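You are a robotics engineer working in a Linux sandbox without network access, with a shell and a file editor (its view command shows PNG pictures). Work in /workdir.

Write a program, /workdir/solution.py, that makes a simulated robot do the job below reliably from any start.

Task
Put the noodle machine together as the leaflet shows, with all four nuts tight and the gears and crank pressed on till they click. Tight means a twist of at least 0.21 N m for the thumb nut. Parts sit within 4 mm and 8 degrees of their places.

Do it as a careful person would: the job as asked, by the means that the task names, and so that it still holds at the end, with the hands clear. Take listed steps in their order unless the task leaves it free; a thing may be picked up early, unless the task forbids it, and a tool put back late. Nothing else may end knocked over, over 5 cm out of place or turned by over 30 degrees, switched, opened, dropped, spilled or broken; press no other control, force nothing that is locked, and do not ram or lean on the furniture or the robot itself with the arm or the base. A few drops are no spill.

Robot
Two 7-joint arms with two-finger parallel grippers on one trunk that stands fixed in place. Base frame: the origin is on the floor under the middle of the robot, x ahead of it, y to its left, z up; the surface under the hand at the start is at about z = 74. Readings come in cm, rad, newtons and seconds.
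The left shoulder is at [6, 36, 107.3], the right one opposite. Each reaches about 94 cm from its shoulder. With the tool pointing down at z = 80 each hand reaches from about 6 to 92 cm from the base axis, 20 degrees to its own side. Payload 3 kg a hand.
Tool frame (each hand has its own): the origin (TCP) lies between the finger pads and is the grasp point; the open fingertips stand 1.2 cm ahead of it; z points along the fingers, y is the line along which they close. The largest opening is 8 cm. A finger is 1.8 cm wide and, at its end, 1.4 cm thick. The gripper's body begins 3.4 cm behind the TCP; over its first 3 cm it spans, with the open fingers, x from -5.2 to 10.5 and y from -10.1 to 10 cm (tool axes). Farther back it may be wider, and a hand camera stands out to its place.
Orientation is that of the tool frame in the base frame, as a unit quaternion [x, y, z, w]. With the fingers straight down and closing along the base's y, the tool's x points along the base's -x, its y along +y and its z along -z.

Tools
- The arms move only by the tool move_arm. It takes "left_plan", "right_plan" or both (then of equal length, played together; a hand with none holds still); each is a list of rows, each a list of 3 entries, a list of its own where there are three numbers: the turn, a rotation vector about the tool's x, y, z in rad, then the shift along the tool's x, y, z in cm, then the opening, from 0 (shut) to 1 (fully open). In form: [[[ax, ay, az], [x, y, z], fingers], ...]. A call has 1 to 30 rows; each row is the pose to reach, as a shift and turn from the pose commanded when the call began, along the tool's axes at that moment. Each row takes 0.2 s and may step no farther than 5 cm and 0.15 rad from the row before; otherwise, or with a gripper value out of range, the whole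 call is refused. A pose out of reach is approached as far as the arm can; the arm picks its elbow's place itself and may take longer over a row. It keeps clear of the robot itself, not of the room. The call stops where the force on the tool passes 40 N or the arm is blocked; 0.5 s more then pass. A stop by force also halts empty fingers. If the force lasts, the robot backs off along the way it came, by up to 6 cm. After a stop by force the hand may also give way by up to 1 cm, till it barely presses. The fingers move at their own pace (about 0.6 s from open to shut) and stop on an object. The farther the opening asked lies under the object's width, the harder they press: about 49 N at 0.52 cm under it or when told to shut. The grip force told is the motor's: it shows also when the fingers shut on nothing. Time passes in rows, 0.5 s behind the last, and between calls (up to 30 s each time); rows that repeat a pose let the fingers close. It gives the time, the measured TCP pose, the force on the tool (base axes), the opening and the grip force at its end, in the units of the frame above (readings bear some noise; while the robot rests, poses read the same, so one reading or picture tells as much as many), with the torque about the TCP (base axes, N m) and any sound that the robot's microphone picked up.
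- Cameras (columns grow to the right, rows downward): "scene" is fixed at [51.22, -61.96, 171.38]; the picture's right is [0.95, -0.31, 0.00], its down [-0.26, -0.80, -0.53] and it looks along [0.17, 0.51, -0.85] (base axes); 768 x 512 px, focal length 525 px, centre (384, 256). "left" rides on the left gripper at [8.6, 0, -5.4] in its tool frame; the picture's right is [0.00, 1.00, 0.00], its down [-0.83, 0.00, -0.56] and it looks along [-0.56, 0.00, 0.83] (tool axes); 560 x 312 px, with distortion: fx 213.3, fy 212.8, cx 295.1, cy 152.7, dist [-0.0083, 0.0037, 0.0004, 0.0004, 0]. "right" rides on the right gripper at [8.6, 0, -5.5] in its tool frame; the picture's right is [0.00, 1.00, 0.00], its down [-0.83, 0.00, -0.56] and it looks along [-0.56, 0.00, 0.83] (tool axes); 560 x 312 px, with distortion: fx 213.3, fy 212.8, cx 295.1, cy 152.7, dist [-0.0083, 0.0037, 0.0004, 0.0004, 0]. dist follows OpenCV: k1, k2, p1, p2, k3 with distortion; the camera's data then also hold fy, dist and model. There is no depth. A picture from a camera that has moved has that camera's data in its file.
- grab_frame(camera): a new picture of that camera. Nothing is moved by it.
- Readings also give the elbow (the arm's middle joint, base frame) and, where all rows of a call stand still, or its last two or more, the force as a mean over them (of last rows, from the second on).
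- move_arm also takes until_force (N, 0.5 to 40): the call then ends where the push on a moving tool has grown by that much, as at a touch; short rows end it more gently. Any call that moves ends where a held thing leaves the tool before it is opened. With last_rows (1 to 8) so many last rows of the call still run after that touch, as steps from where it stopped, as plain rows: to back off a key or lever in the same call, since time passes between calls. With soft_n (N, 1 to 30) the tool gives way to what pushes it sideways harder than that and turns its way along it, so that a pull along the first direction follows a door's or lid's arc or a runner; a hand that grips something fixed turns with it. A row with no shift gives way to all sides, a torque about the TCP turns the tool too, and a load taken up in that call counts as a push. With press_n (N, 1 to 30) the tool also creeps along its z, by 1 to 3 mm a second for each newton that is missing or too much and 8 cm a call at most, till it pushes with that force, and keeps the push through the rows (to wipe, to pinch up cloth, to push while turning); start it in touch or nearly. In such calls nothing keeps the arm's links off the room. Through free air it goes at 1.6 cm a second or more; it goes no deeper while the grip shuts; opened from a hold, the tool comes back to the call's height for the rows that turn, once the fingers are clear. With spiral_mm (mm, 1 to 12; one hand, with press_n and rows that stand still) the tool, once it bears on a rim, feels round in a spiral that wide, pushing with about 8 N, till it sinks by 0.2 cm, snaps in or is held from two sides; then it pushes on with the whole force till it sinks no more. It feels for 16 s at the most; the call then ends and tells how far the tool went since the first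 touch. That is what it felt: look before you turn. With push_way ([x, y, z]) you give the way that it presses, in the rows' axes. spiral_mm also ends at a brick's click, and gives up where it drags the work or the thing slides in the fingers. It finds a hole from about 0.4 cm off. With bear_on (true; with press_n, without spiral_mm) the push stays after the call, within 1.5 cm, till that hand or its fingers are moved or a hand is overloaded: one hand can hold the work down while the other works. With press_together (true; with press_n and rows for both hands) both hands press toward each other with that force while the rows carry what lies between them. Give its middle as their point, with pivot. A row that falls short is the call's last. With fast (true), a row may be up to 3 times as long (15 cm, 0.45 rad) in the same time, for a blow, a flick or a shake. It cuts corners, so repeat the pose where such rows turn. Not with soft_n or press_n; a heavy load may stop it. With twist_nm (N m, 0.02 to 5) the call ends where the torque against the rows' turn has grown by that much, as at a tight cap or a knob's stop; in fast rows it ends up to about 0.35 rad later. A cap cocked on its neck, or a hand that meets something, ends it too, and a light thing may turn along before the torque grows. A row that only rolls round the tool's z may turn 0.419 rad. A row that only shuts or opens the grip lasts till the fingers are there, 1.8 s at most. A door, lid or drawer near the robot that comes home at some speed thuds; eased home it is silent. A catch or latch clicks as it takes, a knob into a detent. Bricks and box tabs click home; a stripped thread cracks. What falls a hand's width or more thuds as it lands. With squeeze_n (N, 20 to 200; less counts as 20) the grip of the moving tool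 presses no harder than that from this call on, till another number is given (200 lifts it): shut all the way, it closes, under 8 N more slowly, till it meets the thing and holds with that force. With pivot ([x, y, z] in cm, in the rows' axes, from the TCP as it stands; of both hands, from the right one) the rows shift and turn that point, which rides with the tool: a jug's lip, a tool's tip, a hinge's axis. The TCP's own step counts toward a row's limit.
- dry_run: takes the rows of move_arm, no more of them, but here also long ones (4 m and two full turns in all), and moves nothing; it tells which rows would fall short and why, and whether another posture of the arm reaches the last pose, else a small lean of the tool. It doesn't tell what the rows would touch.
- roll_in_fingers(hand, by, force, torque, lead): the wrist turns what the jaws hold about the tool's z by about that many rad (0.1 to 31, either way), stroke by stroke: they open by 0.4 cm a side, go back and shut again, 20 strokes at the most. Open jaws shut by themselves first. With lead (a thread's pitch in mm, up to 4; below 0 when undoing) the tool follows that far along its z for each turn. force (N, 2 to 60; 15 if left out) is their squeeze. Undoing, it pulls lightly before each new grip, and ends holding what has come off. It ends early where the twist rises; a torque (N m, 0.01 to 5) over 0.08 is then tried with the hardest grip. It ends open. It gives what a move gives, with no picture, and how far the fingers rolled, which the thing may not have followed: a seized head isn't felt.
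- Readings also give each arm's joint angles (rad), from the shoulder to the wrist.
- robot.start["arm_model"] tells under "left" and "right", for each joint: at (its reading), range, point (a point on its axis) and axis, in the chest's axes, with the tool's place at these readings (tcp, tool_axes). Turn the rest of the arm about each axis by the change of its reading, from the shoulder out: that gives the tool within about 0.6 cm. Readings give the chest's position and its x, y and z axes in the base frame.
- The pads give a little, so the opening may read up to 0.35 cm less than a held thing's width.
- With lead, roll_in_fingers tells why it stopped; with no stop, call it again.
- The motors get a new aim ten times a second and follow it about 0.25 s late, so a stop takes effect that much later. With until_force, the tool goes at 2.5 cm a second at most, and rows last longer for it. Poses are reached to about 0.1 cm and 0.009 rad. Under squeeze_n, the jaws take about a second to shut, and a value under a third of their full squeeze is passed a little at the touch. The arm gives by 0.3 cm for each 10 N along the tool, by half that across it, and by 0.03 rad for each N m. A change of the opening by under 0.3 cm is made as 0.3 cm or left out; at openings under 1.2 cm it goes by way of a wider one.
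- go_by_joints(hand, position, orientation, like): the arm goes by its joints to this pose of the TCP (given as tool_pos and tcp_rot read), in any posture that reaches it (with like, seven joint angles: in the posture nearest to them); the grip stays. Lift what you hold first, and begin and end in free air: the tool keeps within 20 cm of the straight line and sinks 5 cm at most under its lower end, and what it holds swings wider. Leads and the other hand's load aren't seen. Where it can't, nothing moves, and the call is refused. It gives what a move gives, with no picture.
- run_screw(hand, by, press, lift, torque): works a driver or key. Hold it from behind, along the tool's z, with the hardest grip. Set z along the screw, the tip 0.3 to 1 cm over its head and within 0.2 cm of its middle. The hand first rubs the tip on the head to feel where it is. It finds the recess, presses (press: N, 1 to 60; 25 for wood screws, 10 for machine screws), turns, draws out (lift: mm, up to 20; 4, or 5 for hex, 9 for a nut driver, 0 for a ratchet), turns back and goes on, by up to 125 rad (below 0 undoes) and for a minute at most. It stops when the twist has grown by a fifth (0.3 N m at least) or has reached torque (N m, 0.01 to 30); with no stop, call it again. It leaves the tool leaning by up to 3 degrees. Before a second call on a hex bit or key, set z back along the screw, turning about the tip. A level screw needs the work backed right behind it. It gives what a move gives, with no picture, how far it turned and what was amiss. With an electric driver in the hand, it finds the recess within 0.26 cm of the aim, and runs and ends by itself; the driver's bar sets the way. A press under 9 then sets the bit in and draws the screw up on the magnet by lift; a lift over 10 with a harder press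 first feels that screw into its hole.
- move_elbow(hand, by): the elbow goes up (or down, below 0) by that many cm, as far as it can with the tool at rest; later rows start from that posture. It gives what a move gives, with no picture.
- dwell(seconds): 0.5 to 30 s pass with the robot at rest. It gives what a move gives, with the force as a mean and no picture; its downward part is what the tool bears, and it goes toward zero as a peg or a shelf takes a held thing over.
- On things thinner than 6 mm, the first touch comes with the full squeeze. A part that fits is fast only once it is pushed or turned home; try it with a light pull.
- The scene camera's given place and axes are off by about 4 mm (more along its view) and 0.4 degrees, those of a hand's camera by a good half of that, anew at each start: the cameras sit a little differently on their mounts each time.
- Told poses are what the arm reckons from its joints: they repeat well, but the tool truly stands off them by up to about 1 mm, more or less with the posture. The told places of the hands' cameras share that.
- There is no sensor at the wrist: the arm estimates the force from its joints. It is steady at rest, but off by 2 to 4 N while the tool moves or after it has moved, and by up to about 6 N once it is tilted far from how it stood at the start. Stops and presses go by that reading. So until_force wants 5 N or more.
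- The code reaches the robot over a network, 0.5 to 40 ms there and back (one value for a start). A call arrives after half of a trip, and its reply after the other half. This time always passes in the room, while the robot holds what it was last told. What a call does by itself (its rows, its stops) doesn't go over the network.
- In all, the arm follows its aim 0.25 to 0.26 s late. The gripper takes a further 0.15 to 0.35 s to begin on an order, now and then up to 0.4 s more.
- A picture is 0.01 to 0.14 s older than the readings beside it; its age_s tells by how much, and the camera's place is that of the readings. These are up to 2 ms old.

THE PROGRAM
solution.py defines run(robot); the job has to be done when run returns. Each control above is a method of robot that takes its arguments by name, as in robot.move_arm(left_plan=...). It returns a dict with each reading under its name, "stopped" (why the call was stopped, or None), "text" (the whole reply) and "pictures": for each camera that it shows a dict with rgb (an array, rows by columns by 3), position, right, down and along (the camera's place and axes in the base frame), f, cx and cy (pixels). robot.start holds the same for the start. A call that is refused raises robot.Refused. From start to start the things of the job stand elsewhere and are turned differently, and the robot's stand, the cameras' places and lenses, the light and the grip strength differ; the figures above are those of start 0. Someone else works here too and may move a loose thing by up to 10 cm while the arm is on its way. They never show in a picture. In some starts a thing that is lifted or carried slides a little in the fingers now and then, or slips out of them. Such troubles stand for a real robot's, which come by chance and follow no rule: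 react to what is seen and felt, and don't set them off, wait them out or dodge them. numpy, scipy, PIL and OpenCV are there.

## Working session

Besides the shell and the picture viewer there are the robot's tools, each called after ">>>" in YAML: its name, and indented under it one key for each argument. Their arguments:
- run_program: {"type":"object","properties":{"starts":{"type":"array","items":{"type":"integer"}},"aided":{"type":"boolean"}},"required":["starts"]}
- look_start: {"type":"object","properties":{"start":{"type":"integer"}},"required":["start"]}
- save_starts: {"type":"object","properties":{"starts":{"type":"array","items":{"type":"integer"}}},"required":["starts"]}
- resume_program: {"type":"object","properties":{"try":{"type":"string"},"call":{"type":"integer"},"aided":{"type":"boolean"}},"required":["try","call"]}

Start 0 reads:
clock: 0.0
left_tool_pos: [65.37, 24.67, 106.33]
left_tcp_rot: [0.0, 1.0, 0.0, 0.0]
left_ft_force: [0.0, 0.0, 0.0]
left_moment: [0.0, 0.0, 0.0]
left_grip_width: 7.99
left_finger_force: 0.0
left_joint angles: [0.115, 0.175, 0.077, 1.864, -0.014, 1.103, 0.197]
left_elbow: [19.41, 33.8, 137.0]
right_tool_pos: [51.45, -22.14, 111.55]
right_tcp_rot: [0.0, 1.0, 0.0, 0.0]
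right_ft_force: [0.0, 0.0, 0.0]
right_moment: [0.0, 0.0, 0.0]
right_grip_width: 7.99
right_finger_force: 0.1
right_joint angles: [0.159, -0.251, 0.127, 2.229, 0.035, 1.162, 0.269]
right_elbow: [5.91, -34.9, 139.9]
chest position: [0.0, -0.01, 107.29]
chest axes: [[1.0, -0.0004, 0.0], [0.0004, 1.0, 0.0], [0.0, 0.0, 1.0]]
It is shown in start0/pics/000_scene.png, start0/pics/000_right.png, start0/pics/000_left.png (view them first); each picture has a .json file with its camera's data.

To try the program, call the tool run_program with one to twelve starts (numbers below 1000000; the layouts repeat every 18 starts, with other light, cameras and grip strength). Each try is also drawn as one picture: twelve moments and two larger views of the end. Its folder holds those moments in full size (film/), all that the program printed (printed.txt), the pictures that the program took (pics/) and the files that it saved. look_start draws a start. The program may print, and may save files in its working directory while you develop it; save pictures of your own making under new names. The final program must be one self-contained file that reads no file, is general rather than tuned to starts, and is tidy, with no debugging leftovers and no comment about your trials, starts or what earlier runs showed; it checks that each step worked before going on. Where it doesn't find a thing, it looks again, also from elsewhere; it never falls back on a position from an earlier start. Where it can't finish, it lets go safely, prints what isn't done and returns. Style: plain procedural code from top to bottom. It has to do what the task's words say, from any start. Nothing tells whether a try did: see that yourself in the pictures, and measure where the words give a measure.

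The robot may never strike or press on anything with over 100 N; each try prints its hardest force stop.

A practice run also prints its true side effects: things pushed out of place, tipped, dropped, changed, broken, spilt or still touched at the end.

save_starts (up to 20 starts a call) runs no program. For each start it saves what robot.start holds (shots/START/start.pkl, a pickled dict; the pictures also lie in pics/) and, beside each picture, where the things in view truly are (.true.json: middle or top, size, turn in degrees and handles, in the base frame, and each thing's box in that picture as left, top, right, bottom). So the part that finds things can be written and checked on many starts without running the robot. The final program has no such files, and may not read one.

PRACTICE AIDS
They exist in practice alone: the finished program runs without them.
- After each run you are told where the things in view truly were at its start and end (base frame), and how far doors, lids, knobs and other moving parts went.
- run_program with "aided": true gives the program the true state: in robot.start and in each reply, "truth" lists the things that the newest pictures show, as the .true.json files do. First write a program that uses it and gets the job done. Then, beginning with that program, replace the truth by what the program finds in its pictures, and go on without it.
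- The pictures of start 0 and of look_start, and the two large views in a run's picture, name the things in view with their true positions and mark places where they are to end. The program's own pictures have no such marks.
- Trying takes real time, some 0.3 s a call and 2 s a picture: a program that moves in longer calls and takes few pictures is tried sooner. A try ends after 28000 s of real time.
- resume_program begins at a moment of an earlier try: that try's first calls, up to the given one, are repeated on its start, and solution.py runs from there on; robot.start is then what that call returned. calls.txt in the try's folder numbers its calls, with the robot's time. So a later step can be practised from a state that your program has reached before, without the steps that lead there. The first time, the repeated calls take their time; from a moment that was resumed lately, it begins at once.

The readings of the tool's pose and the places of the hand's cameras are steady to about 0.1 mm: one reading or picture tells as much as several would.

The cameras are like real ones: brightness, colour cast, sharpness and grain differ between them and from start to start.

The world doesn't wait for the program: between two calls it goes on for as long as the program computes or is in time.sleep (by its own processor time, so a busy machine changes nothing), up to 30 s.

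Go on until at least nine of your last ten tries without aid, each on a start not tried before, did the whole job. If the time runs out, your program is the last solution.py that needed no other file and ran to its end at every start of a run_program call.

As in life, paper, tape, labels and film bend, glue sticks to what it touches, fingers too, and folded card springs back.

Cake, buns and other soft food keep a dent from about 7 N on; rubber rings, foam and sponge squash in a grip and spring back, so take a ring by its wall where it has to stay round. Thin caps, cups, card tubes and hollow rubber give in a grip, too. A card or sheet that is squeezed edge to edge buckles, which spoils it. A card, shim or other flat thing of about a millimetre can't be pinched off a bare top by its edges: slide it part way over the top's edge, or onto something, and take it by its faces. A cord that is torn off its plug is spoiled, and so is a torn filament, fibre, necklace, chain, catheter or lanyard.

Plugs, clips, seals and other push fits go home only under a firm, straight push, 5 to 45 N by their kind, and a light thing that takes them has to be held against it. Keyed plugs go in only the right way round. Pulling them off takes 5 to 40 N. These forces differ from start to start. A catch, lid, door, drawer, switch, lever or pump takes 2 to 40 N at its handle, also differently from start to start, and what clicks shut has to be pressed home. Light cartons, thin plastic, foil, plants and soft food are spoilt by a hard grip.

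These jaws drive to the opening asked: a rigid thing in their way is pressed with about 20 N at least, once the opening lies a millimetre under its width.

```bash
cd /workdir; ls -laR . | head -50; for f in start0/pics/*.json; do echo $f; cat $f; echo; done; nproc; free -g; python3 -c "import cv2, scipy, numpy; print(cv2.__version__, scipy.__version__, numpy.__version__)"
```

```text
.:
total 16
drwxr-xr-x  4 agent agent 4096 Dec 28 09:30 .
drwxr-xr-x 22 root  root  4096 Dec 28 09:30 ..
drwxr-xr-x  2 agent agent 4096 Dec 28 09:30 pics
drwxr-xr-x  3 agent agent 4096 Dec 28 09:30 start0

./pics:
total 8
drwxr-xr-x 2 agent agent 4096 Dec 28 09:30 .
drwxr-xr-x 4 agent agent 4096 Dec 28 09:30 ..

./start0:
total 12
drwxr-xr-x 3 agent agent 4096 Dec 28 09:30 .
drwxr-xr-x 4 agent agent 4096 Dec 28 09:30 ..
drwxr-xr-x 2 agent agent 4096 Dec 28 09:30 pics

./start0/pics:
total 1064
drwxr-xr-x 2 agent agent   4096 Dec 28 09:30 .
drwxr-xr-x 3 agent agent   4096 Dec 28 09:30 ..
-rw-r--r-- 1 agent agent    271 Jan  1  1970 000_left.json
-rw-r--r-- 1 agent agent 245718 Jan  1  1970 000_left.png
-rw-r--r-- 1 agent agent    271 Jan  1  1970 000_right.json
-rw-r--r-- 1 agent agent 289894 Jan  1  1970 000_right.png
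-rw-r--r-- 1 agent agent    197 Jan  1  1970 000_scene.json
-rw-r--r-- 1 agent agent 531707 Jan  1  1970 000_scene.png
start0/pics/000_left.json
{"position": [56.81, 24.77, 111.81], "right": [-0.0002, 1.0, 0.0003], "down": [0.8268, 0.0001, 0.5626], "along": [0.5626, 0.0003, -0.8268], "f": 213.3, "cx": 295.1, "cy": 152.7, "fy": 212.8, "dist": [-0.0083, 0.0037, 0.0004, 0.0004, 0], "model": "radial", "age_s": 0.125}
start0/pics/000_right.json
{"position": [42.89, -22.1, 116.97], "right": [-0.0005, 1.0, 0.001], "down": [0.8273, -0.0001, 0.5618], "along": [0.5618, 0.0011, -0.8273], "f": 213.3, "cx": 295.1, "cy": 152.7, "fy": 212.8, "dist": [-0.0083, 0.0037, 0.0004, 0.0004, 0], "model": "radial", "age_s": 0.134}
start0/pics/000_scene.json
{"position": [51.22, -61.96, 171.38], "right": [0.9507, -0.3101, 0.0], "down": [-0.2625, -0.8047, -0.5326], "along": [0.1652, 0.5063, -0.8464], "f": 524.8, "cx": 384.0, "cy": 256.0, "age_s": 0.129}
2
               total        used        free      shared  buff/cache   available
Mem:               3           0           3           0           0           3
Swap:              0           0           0
4.12.0 1.16.1 2.3.5
```

View /workdir/start0/pics/000_scene.png

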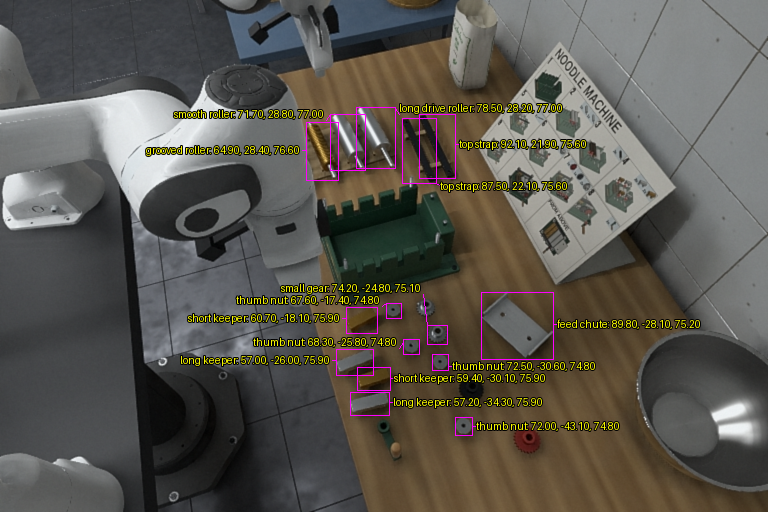

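View /workdir/start0/pics/000_right.png

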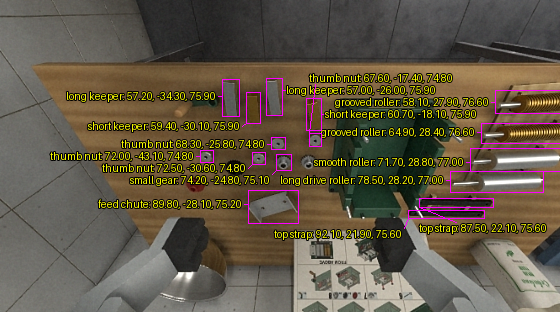

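View /workdir/start0/pics/000_left.png

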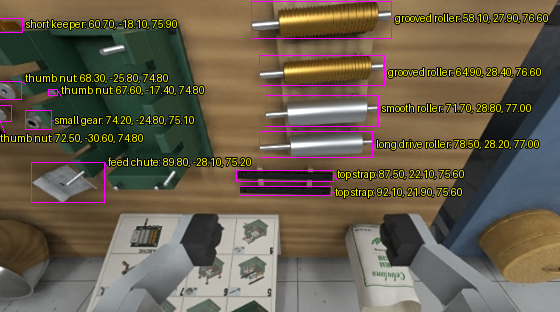

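>>> save_starts:
  starts: [0,1,2,3,4,5,6,7,8,9,10,11,12,13,14,15,16,17]

```text
shots/0: start.pkl, pics/000_scene.true.json, pics/000_right.true.json, pics/000_left.true.json
shots/1: start.pkl, pics/000_scene.true.json, pics/000_right.true.json, pics/000_left.true.json
shots/2: start.pkl, pics/000_scene.true.json, pics/000_right.true.json, pics/000_left.true.json
shots/3: start.pkl, pics/000_scene.true.json, pics/000_right.true.json, pics/000_left.true.json
shots/4: start.pkl, pics/000_scene.true.json, pics/000_right.true.json, pics/000_left.true.json
shots/5: start.pkl, pics/000_scene.true.json, pics/000_right.true.json, pics/000_left.true.json
shots/6: start.pkl, pics/000_scene.true.json, pics/000_right.true.json, pics/000_left.true.json
shots/7: start.pkl, pics/000_scene.true.json, pics/000_right.true.json, pics/000_left.true.json
shots/8: start.pkl, pics/000_scene.true.json, pics/000_right.true.json, pics/000_left.true.json
shots/9: start.pkl, pics/000_scene.true.json, pics/000_right.true.json, pics/000_left.true.json
shots/10: start.pkl, pics/000_scene.true.json, pics/000_right.true.json, pics/000_left.true.json
shots/11: start.pkl, pics/000_scene.true.json, pics/000_right.true.json, pics/000_left.true.json
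shots/12: start.pkl, pics/000_scene.true.json, pics/000_right.true.json, pics/000_left.true.json
shots/13: start.pkl, pics/000_scene.true.json, pics/000_right.true.json, pics/000_left.true.json
shots/14: start.pkl, pics/000_scene.true.json, pics/000_right.true.json, pics/000_left.true.json
shots/15: start.pkl, pics/000_scene.true.json, pics/000_right.true.json, pics/000_left.true.json
shots/16: start.pkl, pics/000_scene.true.json, pics/000_right.true.json, pics/000_left.true.json
shots/17: start.pkl, pics/000_scene.true.json, pics/000_right.true.json, pics/000_left.true.json
```

>>> look_start:
  start: 1

```text
clock: 0.0
left_tool_pos: [48.79, 21.08, 108.47]
left_tcp_rot: [0.0, 1.0, 0.0, 0.001]
left_ft_force: [0.0, 0.0, 0.0]
left_moment: [0.0, 0.0, 0.0]
left_grip_width: 8.0
left_finger_force: 0.1
left_joint angles: [0.171, -0.298, 0.154, 2.354, 0.051, 1.082, 0.295]
left_elbow: [4.29, 35.0, 139.9]
right_tool_pos: [51.73, -24.46, 105.86]
right_tcp_rot: [0.0, 1.0, 0.0, 0.0]
right_ft_force: [0.0, 0.0, 0.0]
right_moment: [0.0, 0.0, 0.0]
right_grip_width: 8.0
right_finger_force: 0.0
right_joint angles: [0.122, -0.213, 0.12, 2.34, 0.03, 1.012, 0.225]
right_elbow: [7.2, -34.9, 139.91]
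chest position: [0.0, 0.0, 107.29]
chest axes: [[1.0, -0.0004, 0.0], [0.0004, 1.0, 0.0], [0.0, 0.0, 1.0]]
pictures: runs/002_start1/pics/000_scene.png, runs/002_start1/pics/000_right.png, runs/002_start1/pics/000_left.png
```

```bash
cd /workdir; ls shots/0 shots/0/pics; python3 -c "
import json
d=json.load(open('shots/0/pics/000_scene.true.json'))
print(type(d))
for t in (d if isinstance(d,list) else d.items()): print(t)
"; python3 -c "
import pickle
d=pickle.load(open('shots/0/start.pkl','rb'))
for k,v in d.items():
    if k=='pictures':
        for c,p in v.items(): print(c,{a:(b if a!='rgb' else b.shape) for a,b in p.items()})
    else: print(k,v)
"
```

```text
shots/0:
pics
start.pkl

shots/0/pics:
000_left.json
000_left.png
000_left.true.json
000_right.json
000_right.png
000_right.true.json
000_scene.json
000_scene.png
000_scene.true.json
<class 'dict'>
('time_s', 0.0)
('things', [{'name': 'grooved roller', 'centre': [58.1, 27.9, 76.6], 'size': [3.6, 3.6, 19.4], 'yaw': 4.0, 'tilt': 90, 'foot_top_z': [74.7, 78.5]}, {'name': 'grooved roller', 'centre': [64.9, 28.4, 76.6], 'size': [3.6, 3.6, 19.4], 'yaw': 4.0, 'tilt': 90, 'foot_top_z': [74.7, 78.5], 'box': [306, 122, 338, 180]}, {'name': 'smooth roller', 'centre': [71.7, 28.8, 77.0], 'size': [4.4, 4.4, 19.4], 'yaw': 4.0, 'tilt': 90, 'foot_top_z': [74.7, 79.3], 'box': [330, 114, 365, 170]}, {'name': 'long drive roller', 'centre': [78.5, 28.2, 77.0], 'size': [4.4, 4.4, 21.6], 'yaw': 4.0, 'tilt': 90, 'foot_top_z': [74.7, 79.3], 'box': [356, 107, 395, 168]}, {'name': 'short keeper', 'centre': [60.7, -18.1, 75.9], 'size': [2.1, 5.7, 3.7], 'yaw': -78.0, 'tilt': 0, 'foot_top_z': [74.0, 77.7], 'box': [346, 307, 377, 333]}, {'name': 'short keeper', 'centre': [59.4, -30.1, 75.9], 'size': [2.1, 5.7, 3.7], 'yaw': -90.0, 'tilt':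 0, 'foot_top_z': [74.0, 77.7], 'box': [357, 367, 390, 390]}, {'name': 'long keeper', 'centre': [57.0, -26.0, 75.9], 'size': [2.1, 6.6, 3.7], 'yaw': -85.0, 'tilt': 0, 'foot_top_z': [74.0, 77.7], 'box': [336, 349, 373, 375]}, {'name': 'long keeper', 'centre': [57.2, -34.3, 75.9], 'size': [2.1, 6.6, 3.7], 'yaw': -94.0, 'tilt': 0, 'foot_top_z': [74.0, 77.7], 'box': [350, 392, 389, 415]}, {'name': 'top strap', 'centre': [87.5, 22.1, 75.6], 'size': [21.2, 1.8, 0.8], 'yaw': -92.0, 'tilt': 0, 'foot_top_z': [75.2, 76.0], 'box': [402, 118, 436, 183]}, {'name': 'top strap', 'centre': [92.1, 21.9, 75.6], 'size': [21.2, 1.8, 0.8], 'yaw': -92.0, 'tilt': 0, 'foot_top_z': [75.2, 76.0], 'box': [419, 114, 455, 178]}, {'name': 'feed chute', 'centre': [89.8, -28.1, 75.2], 'size': [12.0, 7.2, 2.4], 'yaw': -67.0, 'tilt': 0, 'foot_top_z': [74.0, 76.4], 'box': [481, 292, 553, 359]}, {'name': 'thumb nut', 'centre': [67.6, -17.4, 74.8], 'size': [2.8, 2.8, 1.7], 'yaw': -80.0, 'tilt': 0, 'foot_top_z': [74.0, 75.7], 'box': [386, 303, 401, 318]}, {'name': 'thumb nut', 'centre': [72.5, -30.6, 74.8], 'size': [2.8, 2.8, 1.7], 'yaw': -93.0, 'tilt': 0, 'foot_top_z': [74.0, 75.7], 'box': [432, 354, 448, 370]}, {'name': 'thumb nut', 'centre': [68.3, -25.8, 74.8], 'size': [2.8, 2.8, 1.7], 'yaw': -107.0, 'tilt': 0, 'foot_top_z': [74.0, 75.7], 'box': [403, 339, 419, 354]}, {'name': 'thumb nut', 'centre': [72.0, -43.1, 74.8], 'size': [2.8, 2.8, 1.7], 'yaw': -83.0, 'tilt': 0, 'foot_top_z': [74.0, 75.7], 'box': [455, 417, 472, 435]}, {'name': 'small gear', 'centre': [74.2, -24.8, 75.1], 'size': [3.6, 3.6, 2.2], 'yaw': -98.0, 'tilt': 0, 'foot_top_z': [74.0, 76.2], 'box': [427, 325, 447, 344]}])
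stopped None
text clock: 0.0
left_tool_pos: [65.37, 24.67, 106.33]
left_tcp_rot: [0.0, 1.0, 0.0, 0.0]
left_ft_force: [0.0, 0.0, 0.0]
left_moment: [0.0, 0.0, 0.0]
left_grip_width: 7.99
left_finger_force: 0.0
left_joint angles: [0.115, 0.175, 0.077, 1.864, -0.014, 1.103, 0.197]
left_elbow: [19.41, 33.8, 137.0]
right_tool_pos: [51.45, -22.14, 111.55]
right_tcp_rot: [0.0, 1.0, 0.0, 0.0]
right_ft_force: [0.0, 0.0, 0.0]
right_moment: [0.0, 0.0, 0.0]
right_grip_width: 7.99
right_finger_force: 0.1
right_joint angles: [0.159, -0.251, 0.127, 2.229, 0.035, 1.162, 0.269]
right_elbow: [5.91, -34.9, 139.9]
chest position: [0.0, -0.01, 107.29]
chest axes: [[1.0, -0.0004, 0.0], [0.0004, 1.0, 0.0], [0.0, 0.0, 1.0]]
clock 0.0
left_tool_pos [65.37, 24.67, 106.33]
left_tcp_rot [0.0, 1.0, 0.0, 0.0]
left_ft_force [0.0, 0.0, 0.0]
left_moment [0.0, 0.0, 0.0]
left_grip_width 7.99
left_finger_force 0.0
left_joint angles [0.115, 0.175, 0.077, 1.864, -0.014, 1.103, 0.197]
left_elbow [19.41, 33.8, 137.0]
right_tool_pos [51.45, -22.14, 111.55]
right_tcp_rot [0.0, 1.0, 0.0, 0.0]
right_ft_force [0.0, 0.0, 0.0]
right_moment [0.0, 0.0, 0.0]
right_grip_width 7.99
right_finger_force 0.1
right_joint angles [0.159, -0.251, 0.127, 2.229, 0.035, 1.162, 0.269]
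right_elbow [5.91, -34.9, 139.9]
chest position [0.0, -0.01, 107.29]
chest axes [[1.0, -0.0004, 0.0], [0.0004, 1.0, 0.0], [0.0, 0.0, 1.0]]
scene {'position': array([ 51.22, -61.96, 171.38]), 'right': array([ 0.9507, -0.3101,  0.    ]), 'down': array([-0.2625, -0.8047, -0.5326]), 'along': array([ 0.1652,  0.5063, -0.8464]), 'f': 524.8, 'cx': 384.0, 'cy': 256.0, 'age_s': 0.129, 'rgb': (512, 768, 3)}
right {'position': array([ 42.89, -22.1 , 116.97]), 'right': array([-5.e-04,  1.e+00,  1.e-03]), 'down': array([ 8.273e-01, -1.000e-04,  5.618e-01]), 'along': array([ 0.5618,  0.0011, -0.8273]), 'f': 213.3, 'cx': 295.1, 'cy': 152.7, 'fy': 212.8, 'dist': array([-0.0083,  0.0037,  0.0004,  0.0004,  0.    ]), 'model': 'radial', 'age_s': 0.134, 'rgb': (312, 560, 3)}
left {'position': array([ 56.81,  24.77, 111.81]), 'right': array([-2.e-04,  1.e+00,  3.e-04]), 'down': array([8.268e-01, 1.000e-04, 5.626e-01]), 'along': array([ 5.626e-01,  3.000e-04, -8.268e-01]), 'f': 213.3, 'cx': 295.1, 'cy': 152.7, 'fy': 212.8, 'dist': array([-0.0083,  0.0037,  0.0004,  0.0004,  0.    ]), 'model': 'radial', 'age_s': 0.125, 'rgb': (312, 560, 3)}
arm_model {'left': {'at': [0.11502, 0.17471, 0.07749, 1.86454, -0.01449, 1.10235, 0.19792], 'range': [[-2.86234, 2.86234], [-1.72788, 1.72788], [-2.86234, 2.86234], [0.10472, 3.03687], [-2.86234, 2.86234], [-0.57596, 3.12414], [-3.64774, 2.07694]], 'point': [[6.0, 36.0, 0.0], [6.0, 36.0, 0.0], [11.46, 35.37, 31.12], [19.43, 33.81, 29.69], [56.7, 26.45, 19.74], [56.7, 26.45, 19.74], [65.34, 24.71, 9.04]], 'axis': [[0.0, 0.0, -1.0], [0.1148, 0.9934, 0.0], [-0.1727, 0.0199, -0.9848], [0.1902, 0.9817, -0.0135], [-0.8751, 0.1757, 0.4509], [0.1966, 0.9805, -0.0005], [-0.0006, 0.0006, 1.0]], 'slides': [False, False, False, False, False, False, False], 'tcp': [65.34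, 24.71, -0.96], 'tool_axes': [[-1.0, 0.0001, -0.0006], [0.0001, 1.0, -0.0006], [0.0006, -0.0006, -1.0]]}, 'right': {'at': [0.15813, -0.25045, 0.12793, 2.22809, 0.03456, 1.16239, 0.26861], 'range': [[-2.86234, 2.86234], [-1.72788, 1.72788], [-2.86234, 2.86234], [0.10472, 3.03687], [-2.86234, 2.86234], [-0.57596, 3.12414], [-3.64774, 2.07694]], 'point': [[6.0, -36.0, 0.0], [6.0, -36.0, 0.0], [-1.74, -37.23, 30.61], [5.93, -34.95, 32.64], [42.99, -24.46, 24.95], [42.99, -24.46, 24.95], [51.47, -22.12, 14.25]], 'axis': [[0.0, 0.0, 1.0], [-0.1574, 0.9875, 0.0], [-0.2448, -0.039, 0.9688], [-0.2782, 0.96, -0.0316], [0.8848, 0.2434, -0.3973], [-0.2651, 0.9642, 0.0001], [-0.0002, 0.0001, -1.0]], 'slides': [False, False, False, False, False, False, False], 'tcp': [51.47, -22.12, 4.25], 'tool_axes': [[-1.0, 0.0002, 0.0002], [0.0002, 1.0, 0.0001], [-0.0002, 0.0001, -1.0]]}}
```

View /workdir/runs/002_start1/pics/000_scene.png

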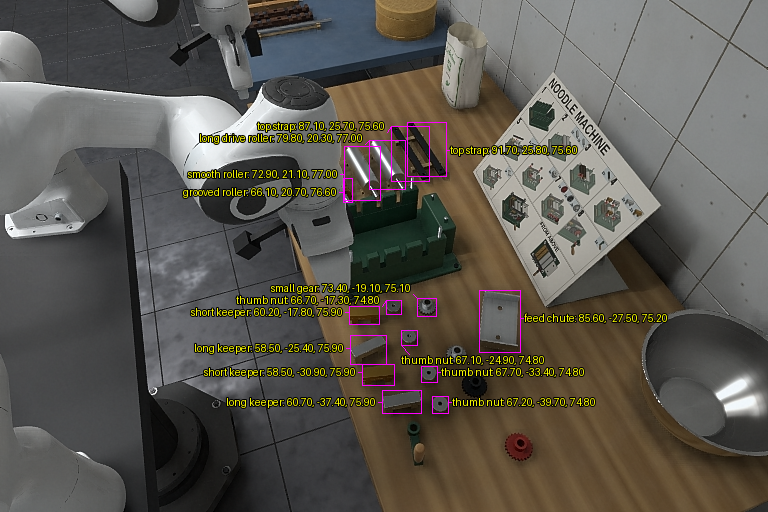

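```bash
cd /workdir; python3 -c "
import json,glob
for s in range(18):
    names={}
    for c in ['scene','left','right']:
        d=json.load(open(f'shots/{s}/pics/000_{c}.true.json'))
        for t in d['things']:
            names[(t['name'],tuple(t['centre']))]=t
        if s==0: print([k for k in d])
    print(s,len(names))
    if s<3:
      for k,t in sorted(names.items()): print('   ',{a:b for a,b in t.items() if a!='box'})
"
python3 -c "
import cv2,numpy as np
ims=[cv2.imread(f'/workdir/shots/{s}/pics/000_scene.png') for s in range(18)]
ims=[cv2.resize(i,(512,341),interpolation=cv2.INTER_AREA) for i in ims]
cv2.imwrite('/workdir/pics/a.png',np.vstack([np.hstack(ims[r*3:r*3+3]) for r in range(3)]))
cv2.imwrite('/workdir/pics/b.png',np.vstack([np.hstack(ims[r*3:r*3+3]) for r in range(3,6)]))
"
```

```text
['time_s', 'things']
['time_s', 'things']
['time_s', 'things']
0 16
    {'name': 'feed chute', 'centre': [89.8, -28.1, 75.2], 'size': [12.0, 7.2, 2.4], 'yaw': -67.0, 'tilt': 0, 'foot_top_z': [74.0, 76.4]}
    {'name': 'grooved roller', 'centre': [58.1, 27.9, 76.6], 'size': [3.6, 3.6, 19.4], 'yaw': 4.0, 'tilt': 90, 'foot_top_z': [74.7, 78.5]}
    {'name': 'grooved roller', 'centre': [64.9, 28.4, 76.6], 'size': [3.6, 3.6, 19.4], 'yaw': 4.0, 'tilt': 90, 'foot_top_z': [74.7, 78.5]}
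    {'name': 'long drive roller', 'centre': [78.5, 28.2, 77.0], 'size': [4.4, 4.4, 21.6], 'yaw': 4.0, 'tilt': 90, 'foot_top_z': [74.7, 79.3]}
    {'name': 'long keeper', 'centre': [57.0, -26.0, 75.9], 'size': [2.1, 6.6, 3.7], 'yaw': -85.0, 'tilt': 0, 'foot_top_z': [74.0, 77.7]}
    {'name': 'long keeper', 'centre': [57.2, -34.3, 75.9], 'size': [2.1, 6.6, 3.7], 'yaw': -94.0, 'tilt': 0, 'foot_top_z': [74.0, 77.7]}
    {'name': 'short keeper', 'centre': [59.4, -30.1, 75.9], 'size': [2.1, 5.7, 3.7], 'yaw': -90.0, 'tilt': 0, 'foot_top_z': [74.0, 77.7]}
    {'name': 'short keeper', 'centre': [60.7, -18.1, 75.9], 'size': [2.1, 5.7, 3.7], 'yaw': -78.0, 'tilt': 0, 'foot_top_z': [74.0, 77.7]}
    {'name': 'small gear', 'centre': [74.2, -24.8, 75.1], 'size': [3.6, 3.6, 2.2], 'yaw': -98.0, 'tilt': 0, 'foot_top_z': [74.0, 76.2]}
    {'name': 'smooth roller', 'centre': [71.7, 28.8, 77.0], 'size': [4.4, 4.4, 19.4], 'yaw': 4.0, 'tilt': 90, 'foot_top_z': [74.7, 79.3]}
    {'name': 'thumb nut', 'centre': [67.6, -17.4, 74.8], 'size': [2.8, 2.8, 1.7], 'yaw': -80.0, 'tilt': 0, 'foot_top_z': [74.0, 75.7]}
    {'name': 'thumb nut', 'centre': [68.3, -25.8, 74.8], 'size': [2.8, 2.8, 1.7], 'yaw': -107.0, 'tilt': 0, 'foot_top_z': [74.0, 75.7]}
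    {'name': 'thumb nut', 'centre': [72.0, -43.1, 74.8], 'size': [2.8, 2.8, 1.7], 'yaw': -83.0, 'tilt': 0, 'foot_top_z': [74.0, 75.7]}
    {'name': 'thumb nut', 'centre': [72.5, -30.6, 74.8], 'size': [2.8, 2.8, 1.7], 'yaw': -93.0, 'tilt': 0, 'foot_top_z': [74.0, 75.7]}
    {'name': 'top strap', 'centre': [87.5, 22.1, 75.6], 'size': [21.2, 1.8, 0.8], 'yaw': -92.0, 'tilt': 0, 'foot_top_z': [75.2, 76.0]}
    {'name': 'top strap', 'centre': [92.1, 21.9, 75.6], 'size': [21.2, 1.8, 0.8], 'yaw': -92.0, 'tilt': 0, 'foot_top_z': [75.2, 76.0]}
1 16
    {'name': 'feed chute', 'centre': [85.6, -27.5, 75.2], 'size': [12.0, 7.2, 2.4], 'yaw': -121.0, 'tilt': 0, 'foot_top_z': [74.0, 76.4]}
    {'name': 'grooved roller', 'centre': [59.3, 20.4, 76.6], 'size': [3.6, 3.6, 19.4], 'yaw': 3.0, 'tilt': 90, 'foot_top_z': [74.7, 78.5]}
    {'name': 'grooved roller', 'centre': [66.1, 20.7, 76.6], 'size': [3.6, 3.6, 19.4], 'yaw': 3.0, 'tilt': 90, 'foot_top_z': [74.7, 78.5]}
    {'name': 'long drive roller', 'centre': [79.8, 20.3, 77.0], 'size': [4.4, 4.4, 21.6], 'yaw': 3.0, 'tilt': 90, 'foot_top_z': [74.7, 79.3]}
    {'name': 'long keeper', 'centre': [58.5, -25.4, 75.9], 'size': [2.1, 6.6, 3.7], 'yaw': -82.0, 'tilt': 0, 'foot_top_z': [74.0, 77.7]}
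    {'name': 'long keeper', 'centre': [60.7, -37.4, 75.9], 'size': [2.1, 6.6, 3.7], 'yaw': -99.0, 'tilt': 0, 'foot_top_z': [74.0, 77.7]}
    {'name': 'short keeper', 'centre': [58.5, -30.9, 75.9], 'size': [2.1, 5.7, 3.7], 'yaw': -103.0, 'tilt': 0, 'foot_top_z': [74.0, 77.7]}
    {'name': 'short keeper', 'centre': [60.2, -17.8, 75.9], 'size': [2.1, 5.7, 3.7], 'yaw': -106.0, 'tilt': 0, 'foot_top_z': [74.0, 77.7]}
    {'name': 'small gear', 'centre': [73.4, -19.1, 75.1], 'size': [3.6, 3.6, 2.2], 'yaw': -105.0, 'tilt': 0, 'foot_top_z': [74.0, 76.2]}
    {'name': 'smooth roller', 'centre': [72.9, 21.1, 77.0], 'size': [4.4, 4.4, 19.4], 'yaw': 3.0, 'tilt': 90, 'foot_top_z': [74.7, 79.3]}
    {'name': 'thumb nut', 'centre': [66.7, -17.3, 74.8], 'size': [2.8, 2.8, 1.7], 'yaw': -93.0, 'tilt': 0, 'foot_top_z': [74.0, 75.7]}
    {'name': 'thumb nut', 'centre': [67.1, -24.9, 74.8], 'size': [2.8, 2.8, 1.7], 'yaw': -81.0, 'tilt': 0, 'foot_top_z': [74.0, 75.7]}
    {'name': 'thumb nut', 'centre': [67.2, -39.7, 74.8], 'size': [2.8, 2.8, 1.7], 'yaw': -97.0, 'tilt': 0, 'foot_top_z': [74.0, 75.7]}
    {'name': 'thumb nut', 'centre': [67.7, -33.4, 74.8], 'size': [2.8, 2.8, 1.7], 'yaw': -75.0, 'tilt': 0, 'foot_top_z': [74.0, 75.7]}
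    {'name': 'top strap', 'centre': [87.1, 25.7, 75.6], 'size': [21.2, 1.8, 0.8], 'yaw': -89.0, 'tilt': 0, 'foot_top_z': [75.2, 76.0]}
    {'name': 'top strap', 'centre': [91.7, 25.8, 75.6], 'size': [21.2, 1.8, 0.8], 'yaw': -89.0, 'tilt': 0, 'foot_top_z': [75.2, 76.0]}
2 16
    {'name': 'feed chute', 'centre': [86.8, -20.3, 75.2], 'size': [12.0, 7.2, 2.4], 'yaw': -64.0, 'tilt': 0, 'foot_top_z': [74.0, 76.4]}
    {'name': 'grooved roller', 'centre': [58.9, 24.5, 76.6], 'size': [3.6, 3.6, 19.4], 'yaw': 5.0, 'tilt': 90, 'foot_top_z': [74.7, 78.5]}
    {'name': 'grooved roller', 'centre': [65.6, 25.2, 76.6], 'size': [3.6, 3.6, 19.4], 'yaw': 5.0, 'tilt': 90, 'foot_top_z': [74.7, 78.5]}
    {'name': 'long drive roller', 'centre': [79.3, 25.3, 77.0], 'size': [4.4, 4.4, 21.6], 'yaw': 5.0, 'tilt': 90, 'foot_top_z': [74.7, 79.3]}
    {'name': 'long keeper', 'centre': [59.7, -35.7, 75.9], 'size': [2.1, 6.6, 3.7], 'yaw': -81.0, 'tilt': 0, 'foot_top_z': [74.0, 77.7]}
    {'name': 'long keeper', 'centre': [60.5, -25.4, 75.9], 'size': [2.1, 6.6, 3.7], 'yaw': -103.0, 'tilt': 0, 'foot_top_z': [74.0, 77.7]}
    {'name': 'short keeper', 'centre': [57.6, -17.2, 75.9], 'size': [2.1, 5.7, 3.7], 'yaw': -60.0, 'tilt': 0, 'foot_top_z': [74.0, 77.7]}
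    {'name': 'short keeper', 'centre': [60.8, -30.7, 75.9], 'size': [2.1, 5.7, 3.7], 'yaw': -93.0, 'tilt': 0, 'foot_top_z': [74.0, 77.7]}
    {'name': 'small gear', 'centre': [73.7, -19.3, 75.1], 'size': [3.6, 3.6, 2.2], 'yaw': -70.0, 'tilt': 0, 'foot_top_z': [74.0, 76.2]}
    {'name': 'smooth roller', 'centre': [72.4, 25.8, 77.0], 'size': [4.4, 4.4, 19.4], 'yaw': 5.0, 'tilt': 90, 'foot_top_z': [74.7, 79.3]}
    {'name': 'thumb nut', 'centre': [65.7, -18.2, 74.8], 'size': [2.8, 2.8, 1.7], 'yaw': -93.0, 'tilt': 0, 'foot_top_z': [74.0, 75.7]}
    {'name': 'thumb nut', 'centre': [68.1, -43.1, 74.8], 'size': [2.8, 2.8, 1.7], 'yaw': -99.0, 'tilt': 0, 'foot_top_z': [74.0, 75.7]}
    {'name': 'thumb nut', 'centre': [69.1, -29.5, 74.8], 'size': [2.8, 2.8, 1.7], 'yaw': -75.0, 'tilt': 0, 'foot_top_z': [74.0, 75.7]}
    {'name': 'thumb nut', 'centre': [73.9, -26.2, 74.8], 'size': [2.8, 2.8, 1.7], 'yaw': -90.0, 'tilt': 0, 'foot_top_z': [74.0, 75.7]}
    {'name': 'top strap', 'centre': [87.4, 20.4, 75.6], 'size': [21.2, 1.8, 0.8], 'yaw': -94.0, 'tilt': 0, 'foot_top_z': [75.2, 76.0]}
    {'name': 'top strap', 'centre': [92.0, 20.1, 75.6], 'size': [21.2, 1.8, 0.8], 'yaw': -94.0, 'tilt': 0, 'foot_top_z': [75.2, 76.0]}
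3 16
4 16
5 16
6 16
7 16
8 16
9 16
10 16
11 16
12 16
13 16
14 16
15 16
16 16
17 16
```

View /workdir/pics/a.png

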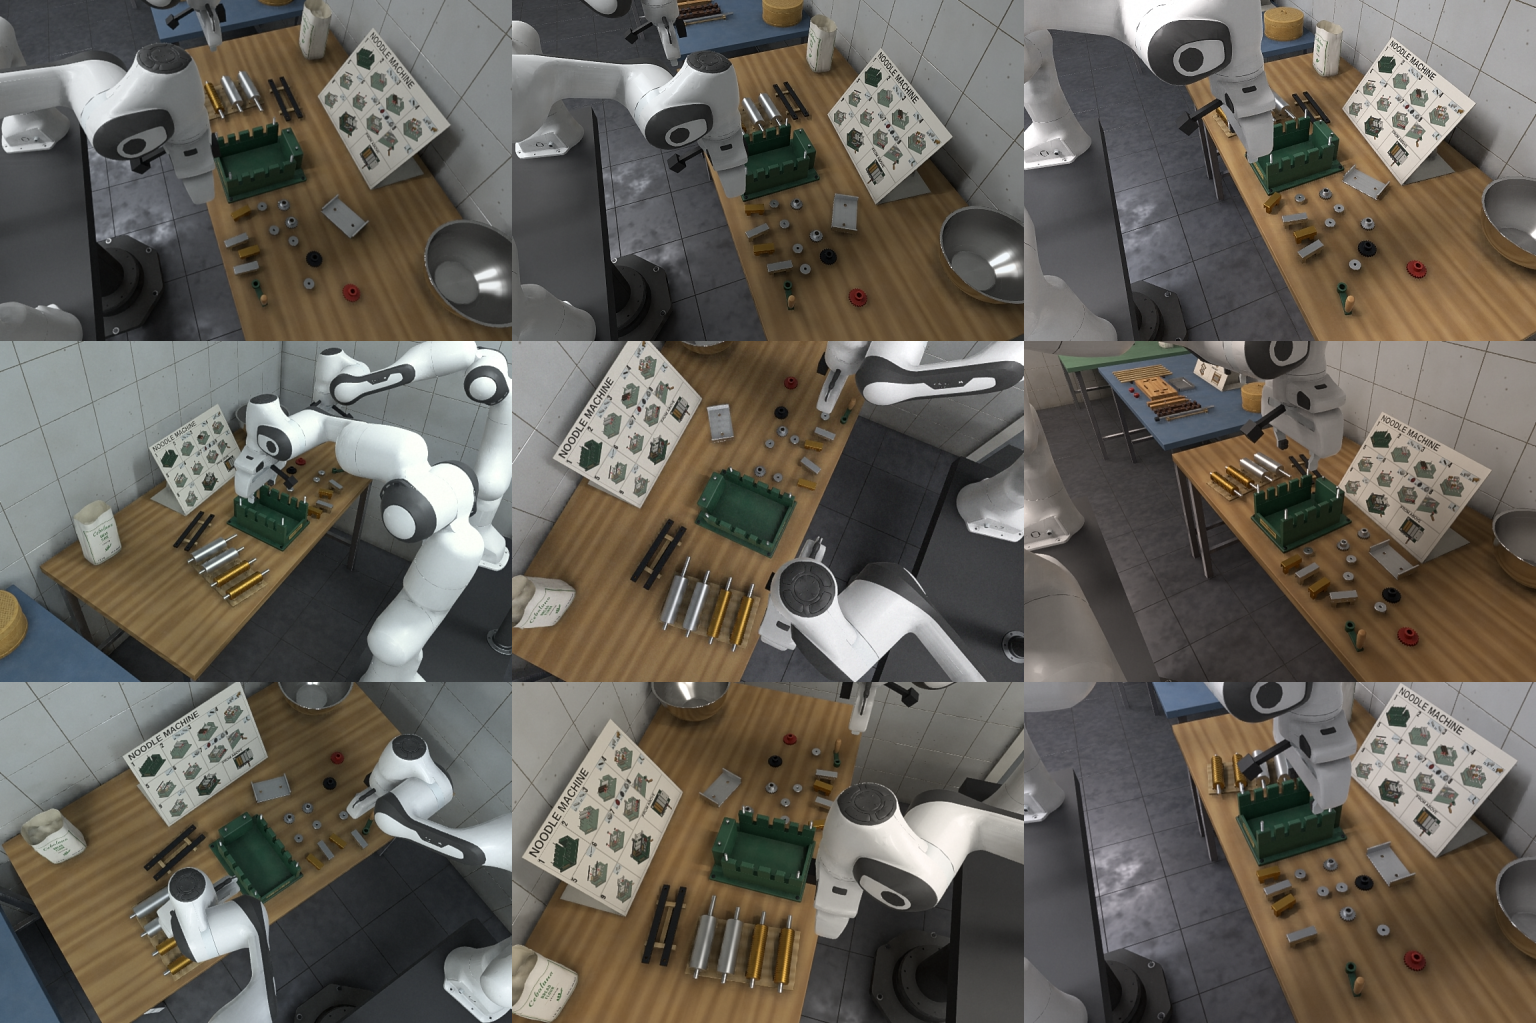

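View /workdir/pics/b.png

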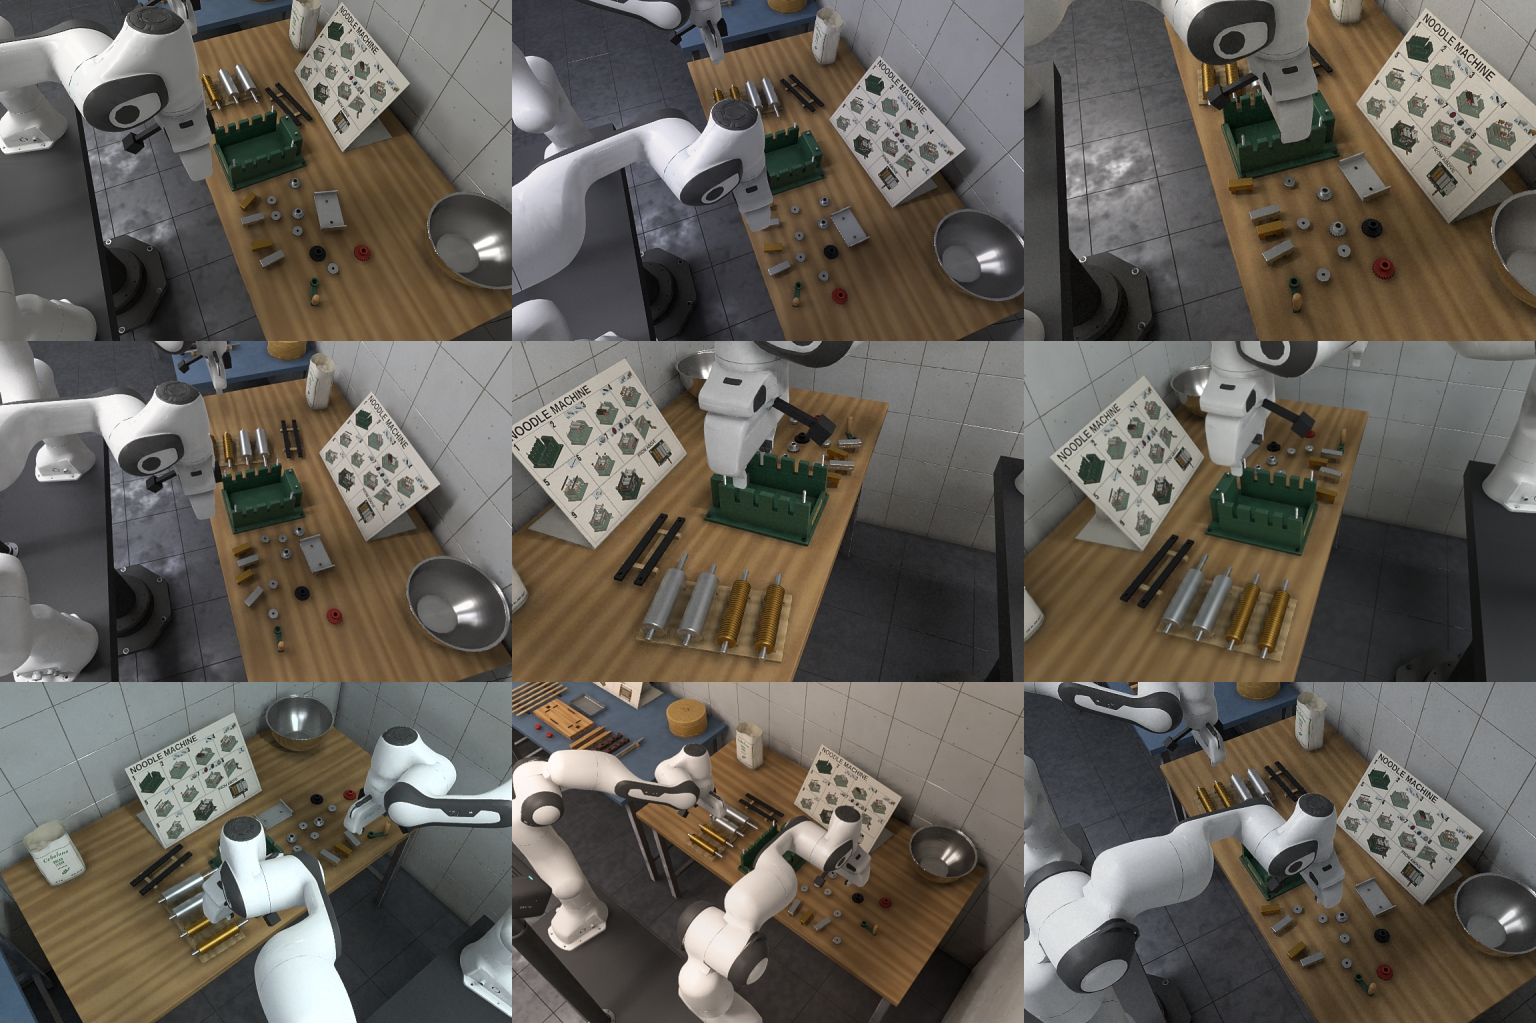

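```bash
cd /workdir; python3 -c "
import json,glob,pickle,numpy as np
from collections import defaultdict
R=defaultdict(list)
for s in range(18):
    names={}
    for c in ['scene','left','right']:
        d=json.load(open(f'shots/{s}/pics/000_{c}.true.json'))
        for t in d['things']:
            names[(t['name'],tuple(t['centre']))]=t
    for k,t in names.items(): R[t['name']].append(t['centre']+[t['yaw']]+t['size'])
    d=pickle.load(open(f'shots/{s}/start.pkl','rb'))
    p=d['pictures']
    print(s,d['left_tool_pos'],d['right_tool_pos'],d['chest position'],p['left']['f'],p['left']['cx'],p['left']['cy'],p['right']['f'],p['right']['rgb'].shape,p['scene']['position'], p['right']['dist'])
for k,v in R.items():
    v=np.array(v);print(k,len(v),v.min(0),v.max(0))
"

```

```text
0 [65.37, 24.67, 106.33] [51.45, -22.14, 111.55] [0.0, -0.01, 107.29] 213.3 295.1 152.7 213.3 (312, 560, 3) [ 51.22 -61.96 171.38] [-0.0083  0.0037  0.0004  0.0004  0.    ]
1 [48.79, 21.08, 108.47] [51.73, -24.46, 105.86] [0.0, 0.0, 107.29] 213.3 295.1 152.7 213.3 (312, 560, 3) [ 43.77 -74.08 167.66] [-0.0083  0.0037  0.0004  0.0004  0.    ]
2 [56.01, 13.5, 109.01] [47.29, -27.85, 110.53] [-0.02, -0.0, 107.29] 213.3 295.1 152.7 213.3 (312, 560, 3) [ 32.02 -77.64 152.65] [-0.0083  0.0037  0.0004  0.0004  0.    ]
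3 [56.44, 23.44, 114.09] [63.91, -25.97, 108.43] [-0.01, -0.01, 107.3] 213.3 295.1 152.7 213.3 (312, 560, 3) [ -3.21 110.41 196.17] [-0.0083  0.0037  0.0004  0.0004  0.    ]
4 [50.0, 15.27, 112.7] [60.0, -34.61, 106.59] [0.01, -0.0, 107.28] 213.3 295.1 152.7 213.3 (312, 560, 3) [ 53.83  18.54 186.42] [-0.0083  0.0037  0.0004  0.0004  0.    ]
5 [64.44, 23.59, 114.57] [51.85, -26.04, 114.86] [0.02, 0.01, 107.31] 213.3 295.1 152.7 213.3 (312, 560, 3) [ 15.79 -75.67 147.84] [-0.0083  0.0037  0.0004  0.0004  0.    ]
6 [60.2, 20.17, 107.01] [59.18, -33.82, 105.4] [-0.0, -0.01, 107.3] 213.3 295.1 152.7 213.3 (312, 560, 3) [ 35.86  21.21 221.17] [-0.0083  0.0037  0.0004  0.0004  0.    ]
7 [52.59, 16.33, 107.58] [55.02, -27.02, 110.66] [-0.01, 0.01, 107.28] 213.3 295.1 152.7 213.3 (312, 560, 3) [ 57.48  47.06 176.18] [-0.0083  0.0037  0.0004  0.0004  0.    ]
8 [61.15, 17.16, 109.81] [61.01, -30.69, 114.09] [0.02, -0.01, 107.29] 213.3 295.1 152.7 213.3 (312, 560, 3) [ 36.86 -78.53 158.72] [-0.0083  0.0037  0.0004  0.0004  0.    ]
9 [58.03, 19.1, 112.12] [48.49, -22.69, 114.31] [-0.0, -0.01, 107.28] 213.3 295.1 152.7 213.3 (312, 560, 3) [ 45.44 -64.71 169.1 ] [-0.0083  0.0037  0.0004  0.0004  0.    ]
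10 [57.37, 31.3, 111.51] [51.6, -18.25, 111.83] [-0.01, 0.01, 107.29] 213.3 295.1 152.7 213.3 (312, 560, 3) [ 44.88 -51.52 179.39] [-0.0083  0.0037  0.0004  0.0004  0.    ]
11 [57.45, 18.18, 105.01] [63.21, -26.05, 108.2] [-0.01, 0.01, 107.3] 213.3 295.1 152.7 213.3 (312, 560, 3) [ 46.76 -77.04 161.83] [-0.0083  0.0037  0.0004  0.0004  0.    ]
12 [63.45, 25.01, 107.54] [50.97, -20.92, 111.4] [-0.02, 0.0, 107.29] 213.3 295.1 152.7 213.3 (312, 560, 3) [ 51.23 -70.07 174.56] [-0.0083  0.0037  0.0004  0.0004  0.    ]
13 [61.92, 27.69, 109.74] [61.14, -31.92, 114.61] [-0.01, -0.02, 107.3] 213.3 295.1 152.7 213.3 (312, 560, 3) [ 41.91  75.2  143.57] [-0.0083  0.0037  0.0004  0.0004  0.    ]
14 [65.66, 18.74, 111.75] [54.46, -33.23, 110.32] [-0.01, 0.01, 107.32] 213.3 295.1 152.7 213.3 (312, 560, 3) [ 44.52  70.57 148.95] [-0.0083  0.0037  0.0004  0.0004  0.    ]
15 [49.24, 16.55, 108.81] [48.03, -23.65, 109.2] [0.01, 0.0, 107.31] 213.3 295.1 152.7 213.3 (312, 560, 3) [  7.22  45.71 203.08] [-0.0083  0.0037  0.0004  0.0004  0.    ]
16 [54.31, 16.86, 106.55] [57.89, -36.7, 112.42] [0.01, -0.01, 107.29] 213.3 295.1 152.7 213.3 (312, 560, 3) [-17.75 -71.85 231.75] [-0.0083  0.0037  0.0004  0.0004  0.    ]
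17 [56.19, 16.64, 114.55] [60.12, -30.57, 107.43] [-0.02, -0.01, 107.31] 213.3 295.1 152.7 213.3 (312, 560, 3) [ 22.65 -79.38 203.  ] [-0.0083  0.0037  0.0004  0.0004  0.    ]
grooved roller 36 [ 57.2  18.8  76.6 -14.    3.6   3.6  19.4] [66.1 40.3 76.6 11.   3.6  3.6 19.4]
smooth roller 18 [ 70.8  18.4  77.  -14.    4.4   4.4  19.4] [72.9 39.1 77.  11.   4.4  4.4 19.4]
long drive roller 18 [ 77.5  16.9  77.  -14.    4.4   4.4  21.6] [79.8 37.4 77.  11.   4.4  4.4 21.6]
short keeper 36 [  56.6  -33.    75.9 -119.     2.1    5.7    3.7] [ 62.4  -6.5  75.9 -60.    2.1   5.7   3.7]
long keeper 36 [  56.8  -37.9   75.9 -116.     2.1    6.6    3.7] [ 60.7 -12.8  75.9 -56.    2.1   6.6   3.7]
top strap 36 [  85.9   13.3   75.6 -103.    21.2    1.8    0.8] [ 94.1  37.2  75.6 -75.   21.2   1.8   0.8]
feed chute 18 [  82.3  -32.3   75.2 -121.    12.     7.2    2.4] [ 91.8 -20.3  75.2 -55.   12.    7.2   2.4]
thumb nut 72 [  57.3  -46.3   74.8 -122.     2.8    2.8    1.7] [ 78.5 -10.8  74.8 -60.    2.8   2.8   1.7]
small gear 18 [  73.1  -25.1   75.1 -122.     3.6    3.6    2.2] [ 81.1 -11.2  75.1 -70.    3.6   3.6   2.2]
```

```bash
cd /workdir; cat > tri.py <<'E'
import json,numpy as np
c=json.load(open('shots/0/pics/000_scene.json'))
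def ray(c,u,v):
    d=np.array(c['along'])+np.array(c['right'])*(u-c['cx'])/c['f']+np.array(c['down'])*(v-c['cy'])/c.get('fy',c['f'])
    return np.array(c['position']),d
def onz(c,u,v,z):
    p,d=ray(c,u,v);return p+d*(z-p[2])/d[2]
bl=onz(c,480,138,74.3);br=onz(c,557,283,74.3);print(bl,br)
for z in range(90,110,3):
    print(z,onz(c,558,42,z),onz(c,675,188,z))
for uv in [(336,283),(460,268),(443,190)]: print(onz(c,*uv,74.5))
E
python3 tri.py
```

```text
[104.41034234  22.27609213  74.3       ] [102.89213997 -21.66648456  74.3       ]
90 [127.19776556  32.66408718  90.        ] [127.25944318 -16.04383727  90.        ]
93 [124.39691404  29.1758559   93.        ] [124.45631798 -17.73649502  93.        ]
96 [121.59606252  25.68762462  96.        ] [121.65319277 -19.42915278  96.        ]
99 [118.795211    22.19939334  99.        ] [118.85006756 -21.12181054  99.        ]
102 [115.99435948  18.71116206 102.        ] [116.04694235 -22.81446829 102.        ]
105 [113.19350796  15.22293078 105.        ] [113.24381714 -24.50712605 105.        ]
108 [110.39265644  11.7346995  108.        ] [110.44069193 -26.1997838  108.        ]
[58.39791114 -7.27105923 74.5       ]
[ 84.71872427 -11.9737968   74.5       ]
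[89.14246724  9.21761723 74.5       ]
```

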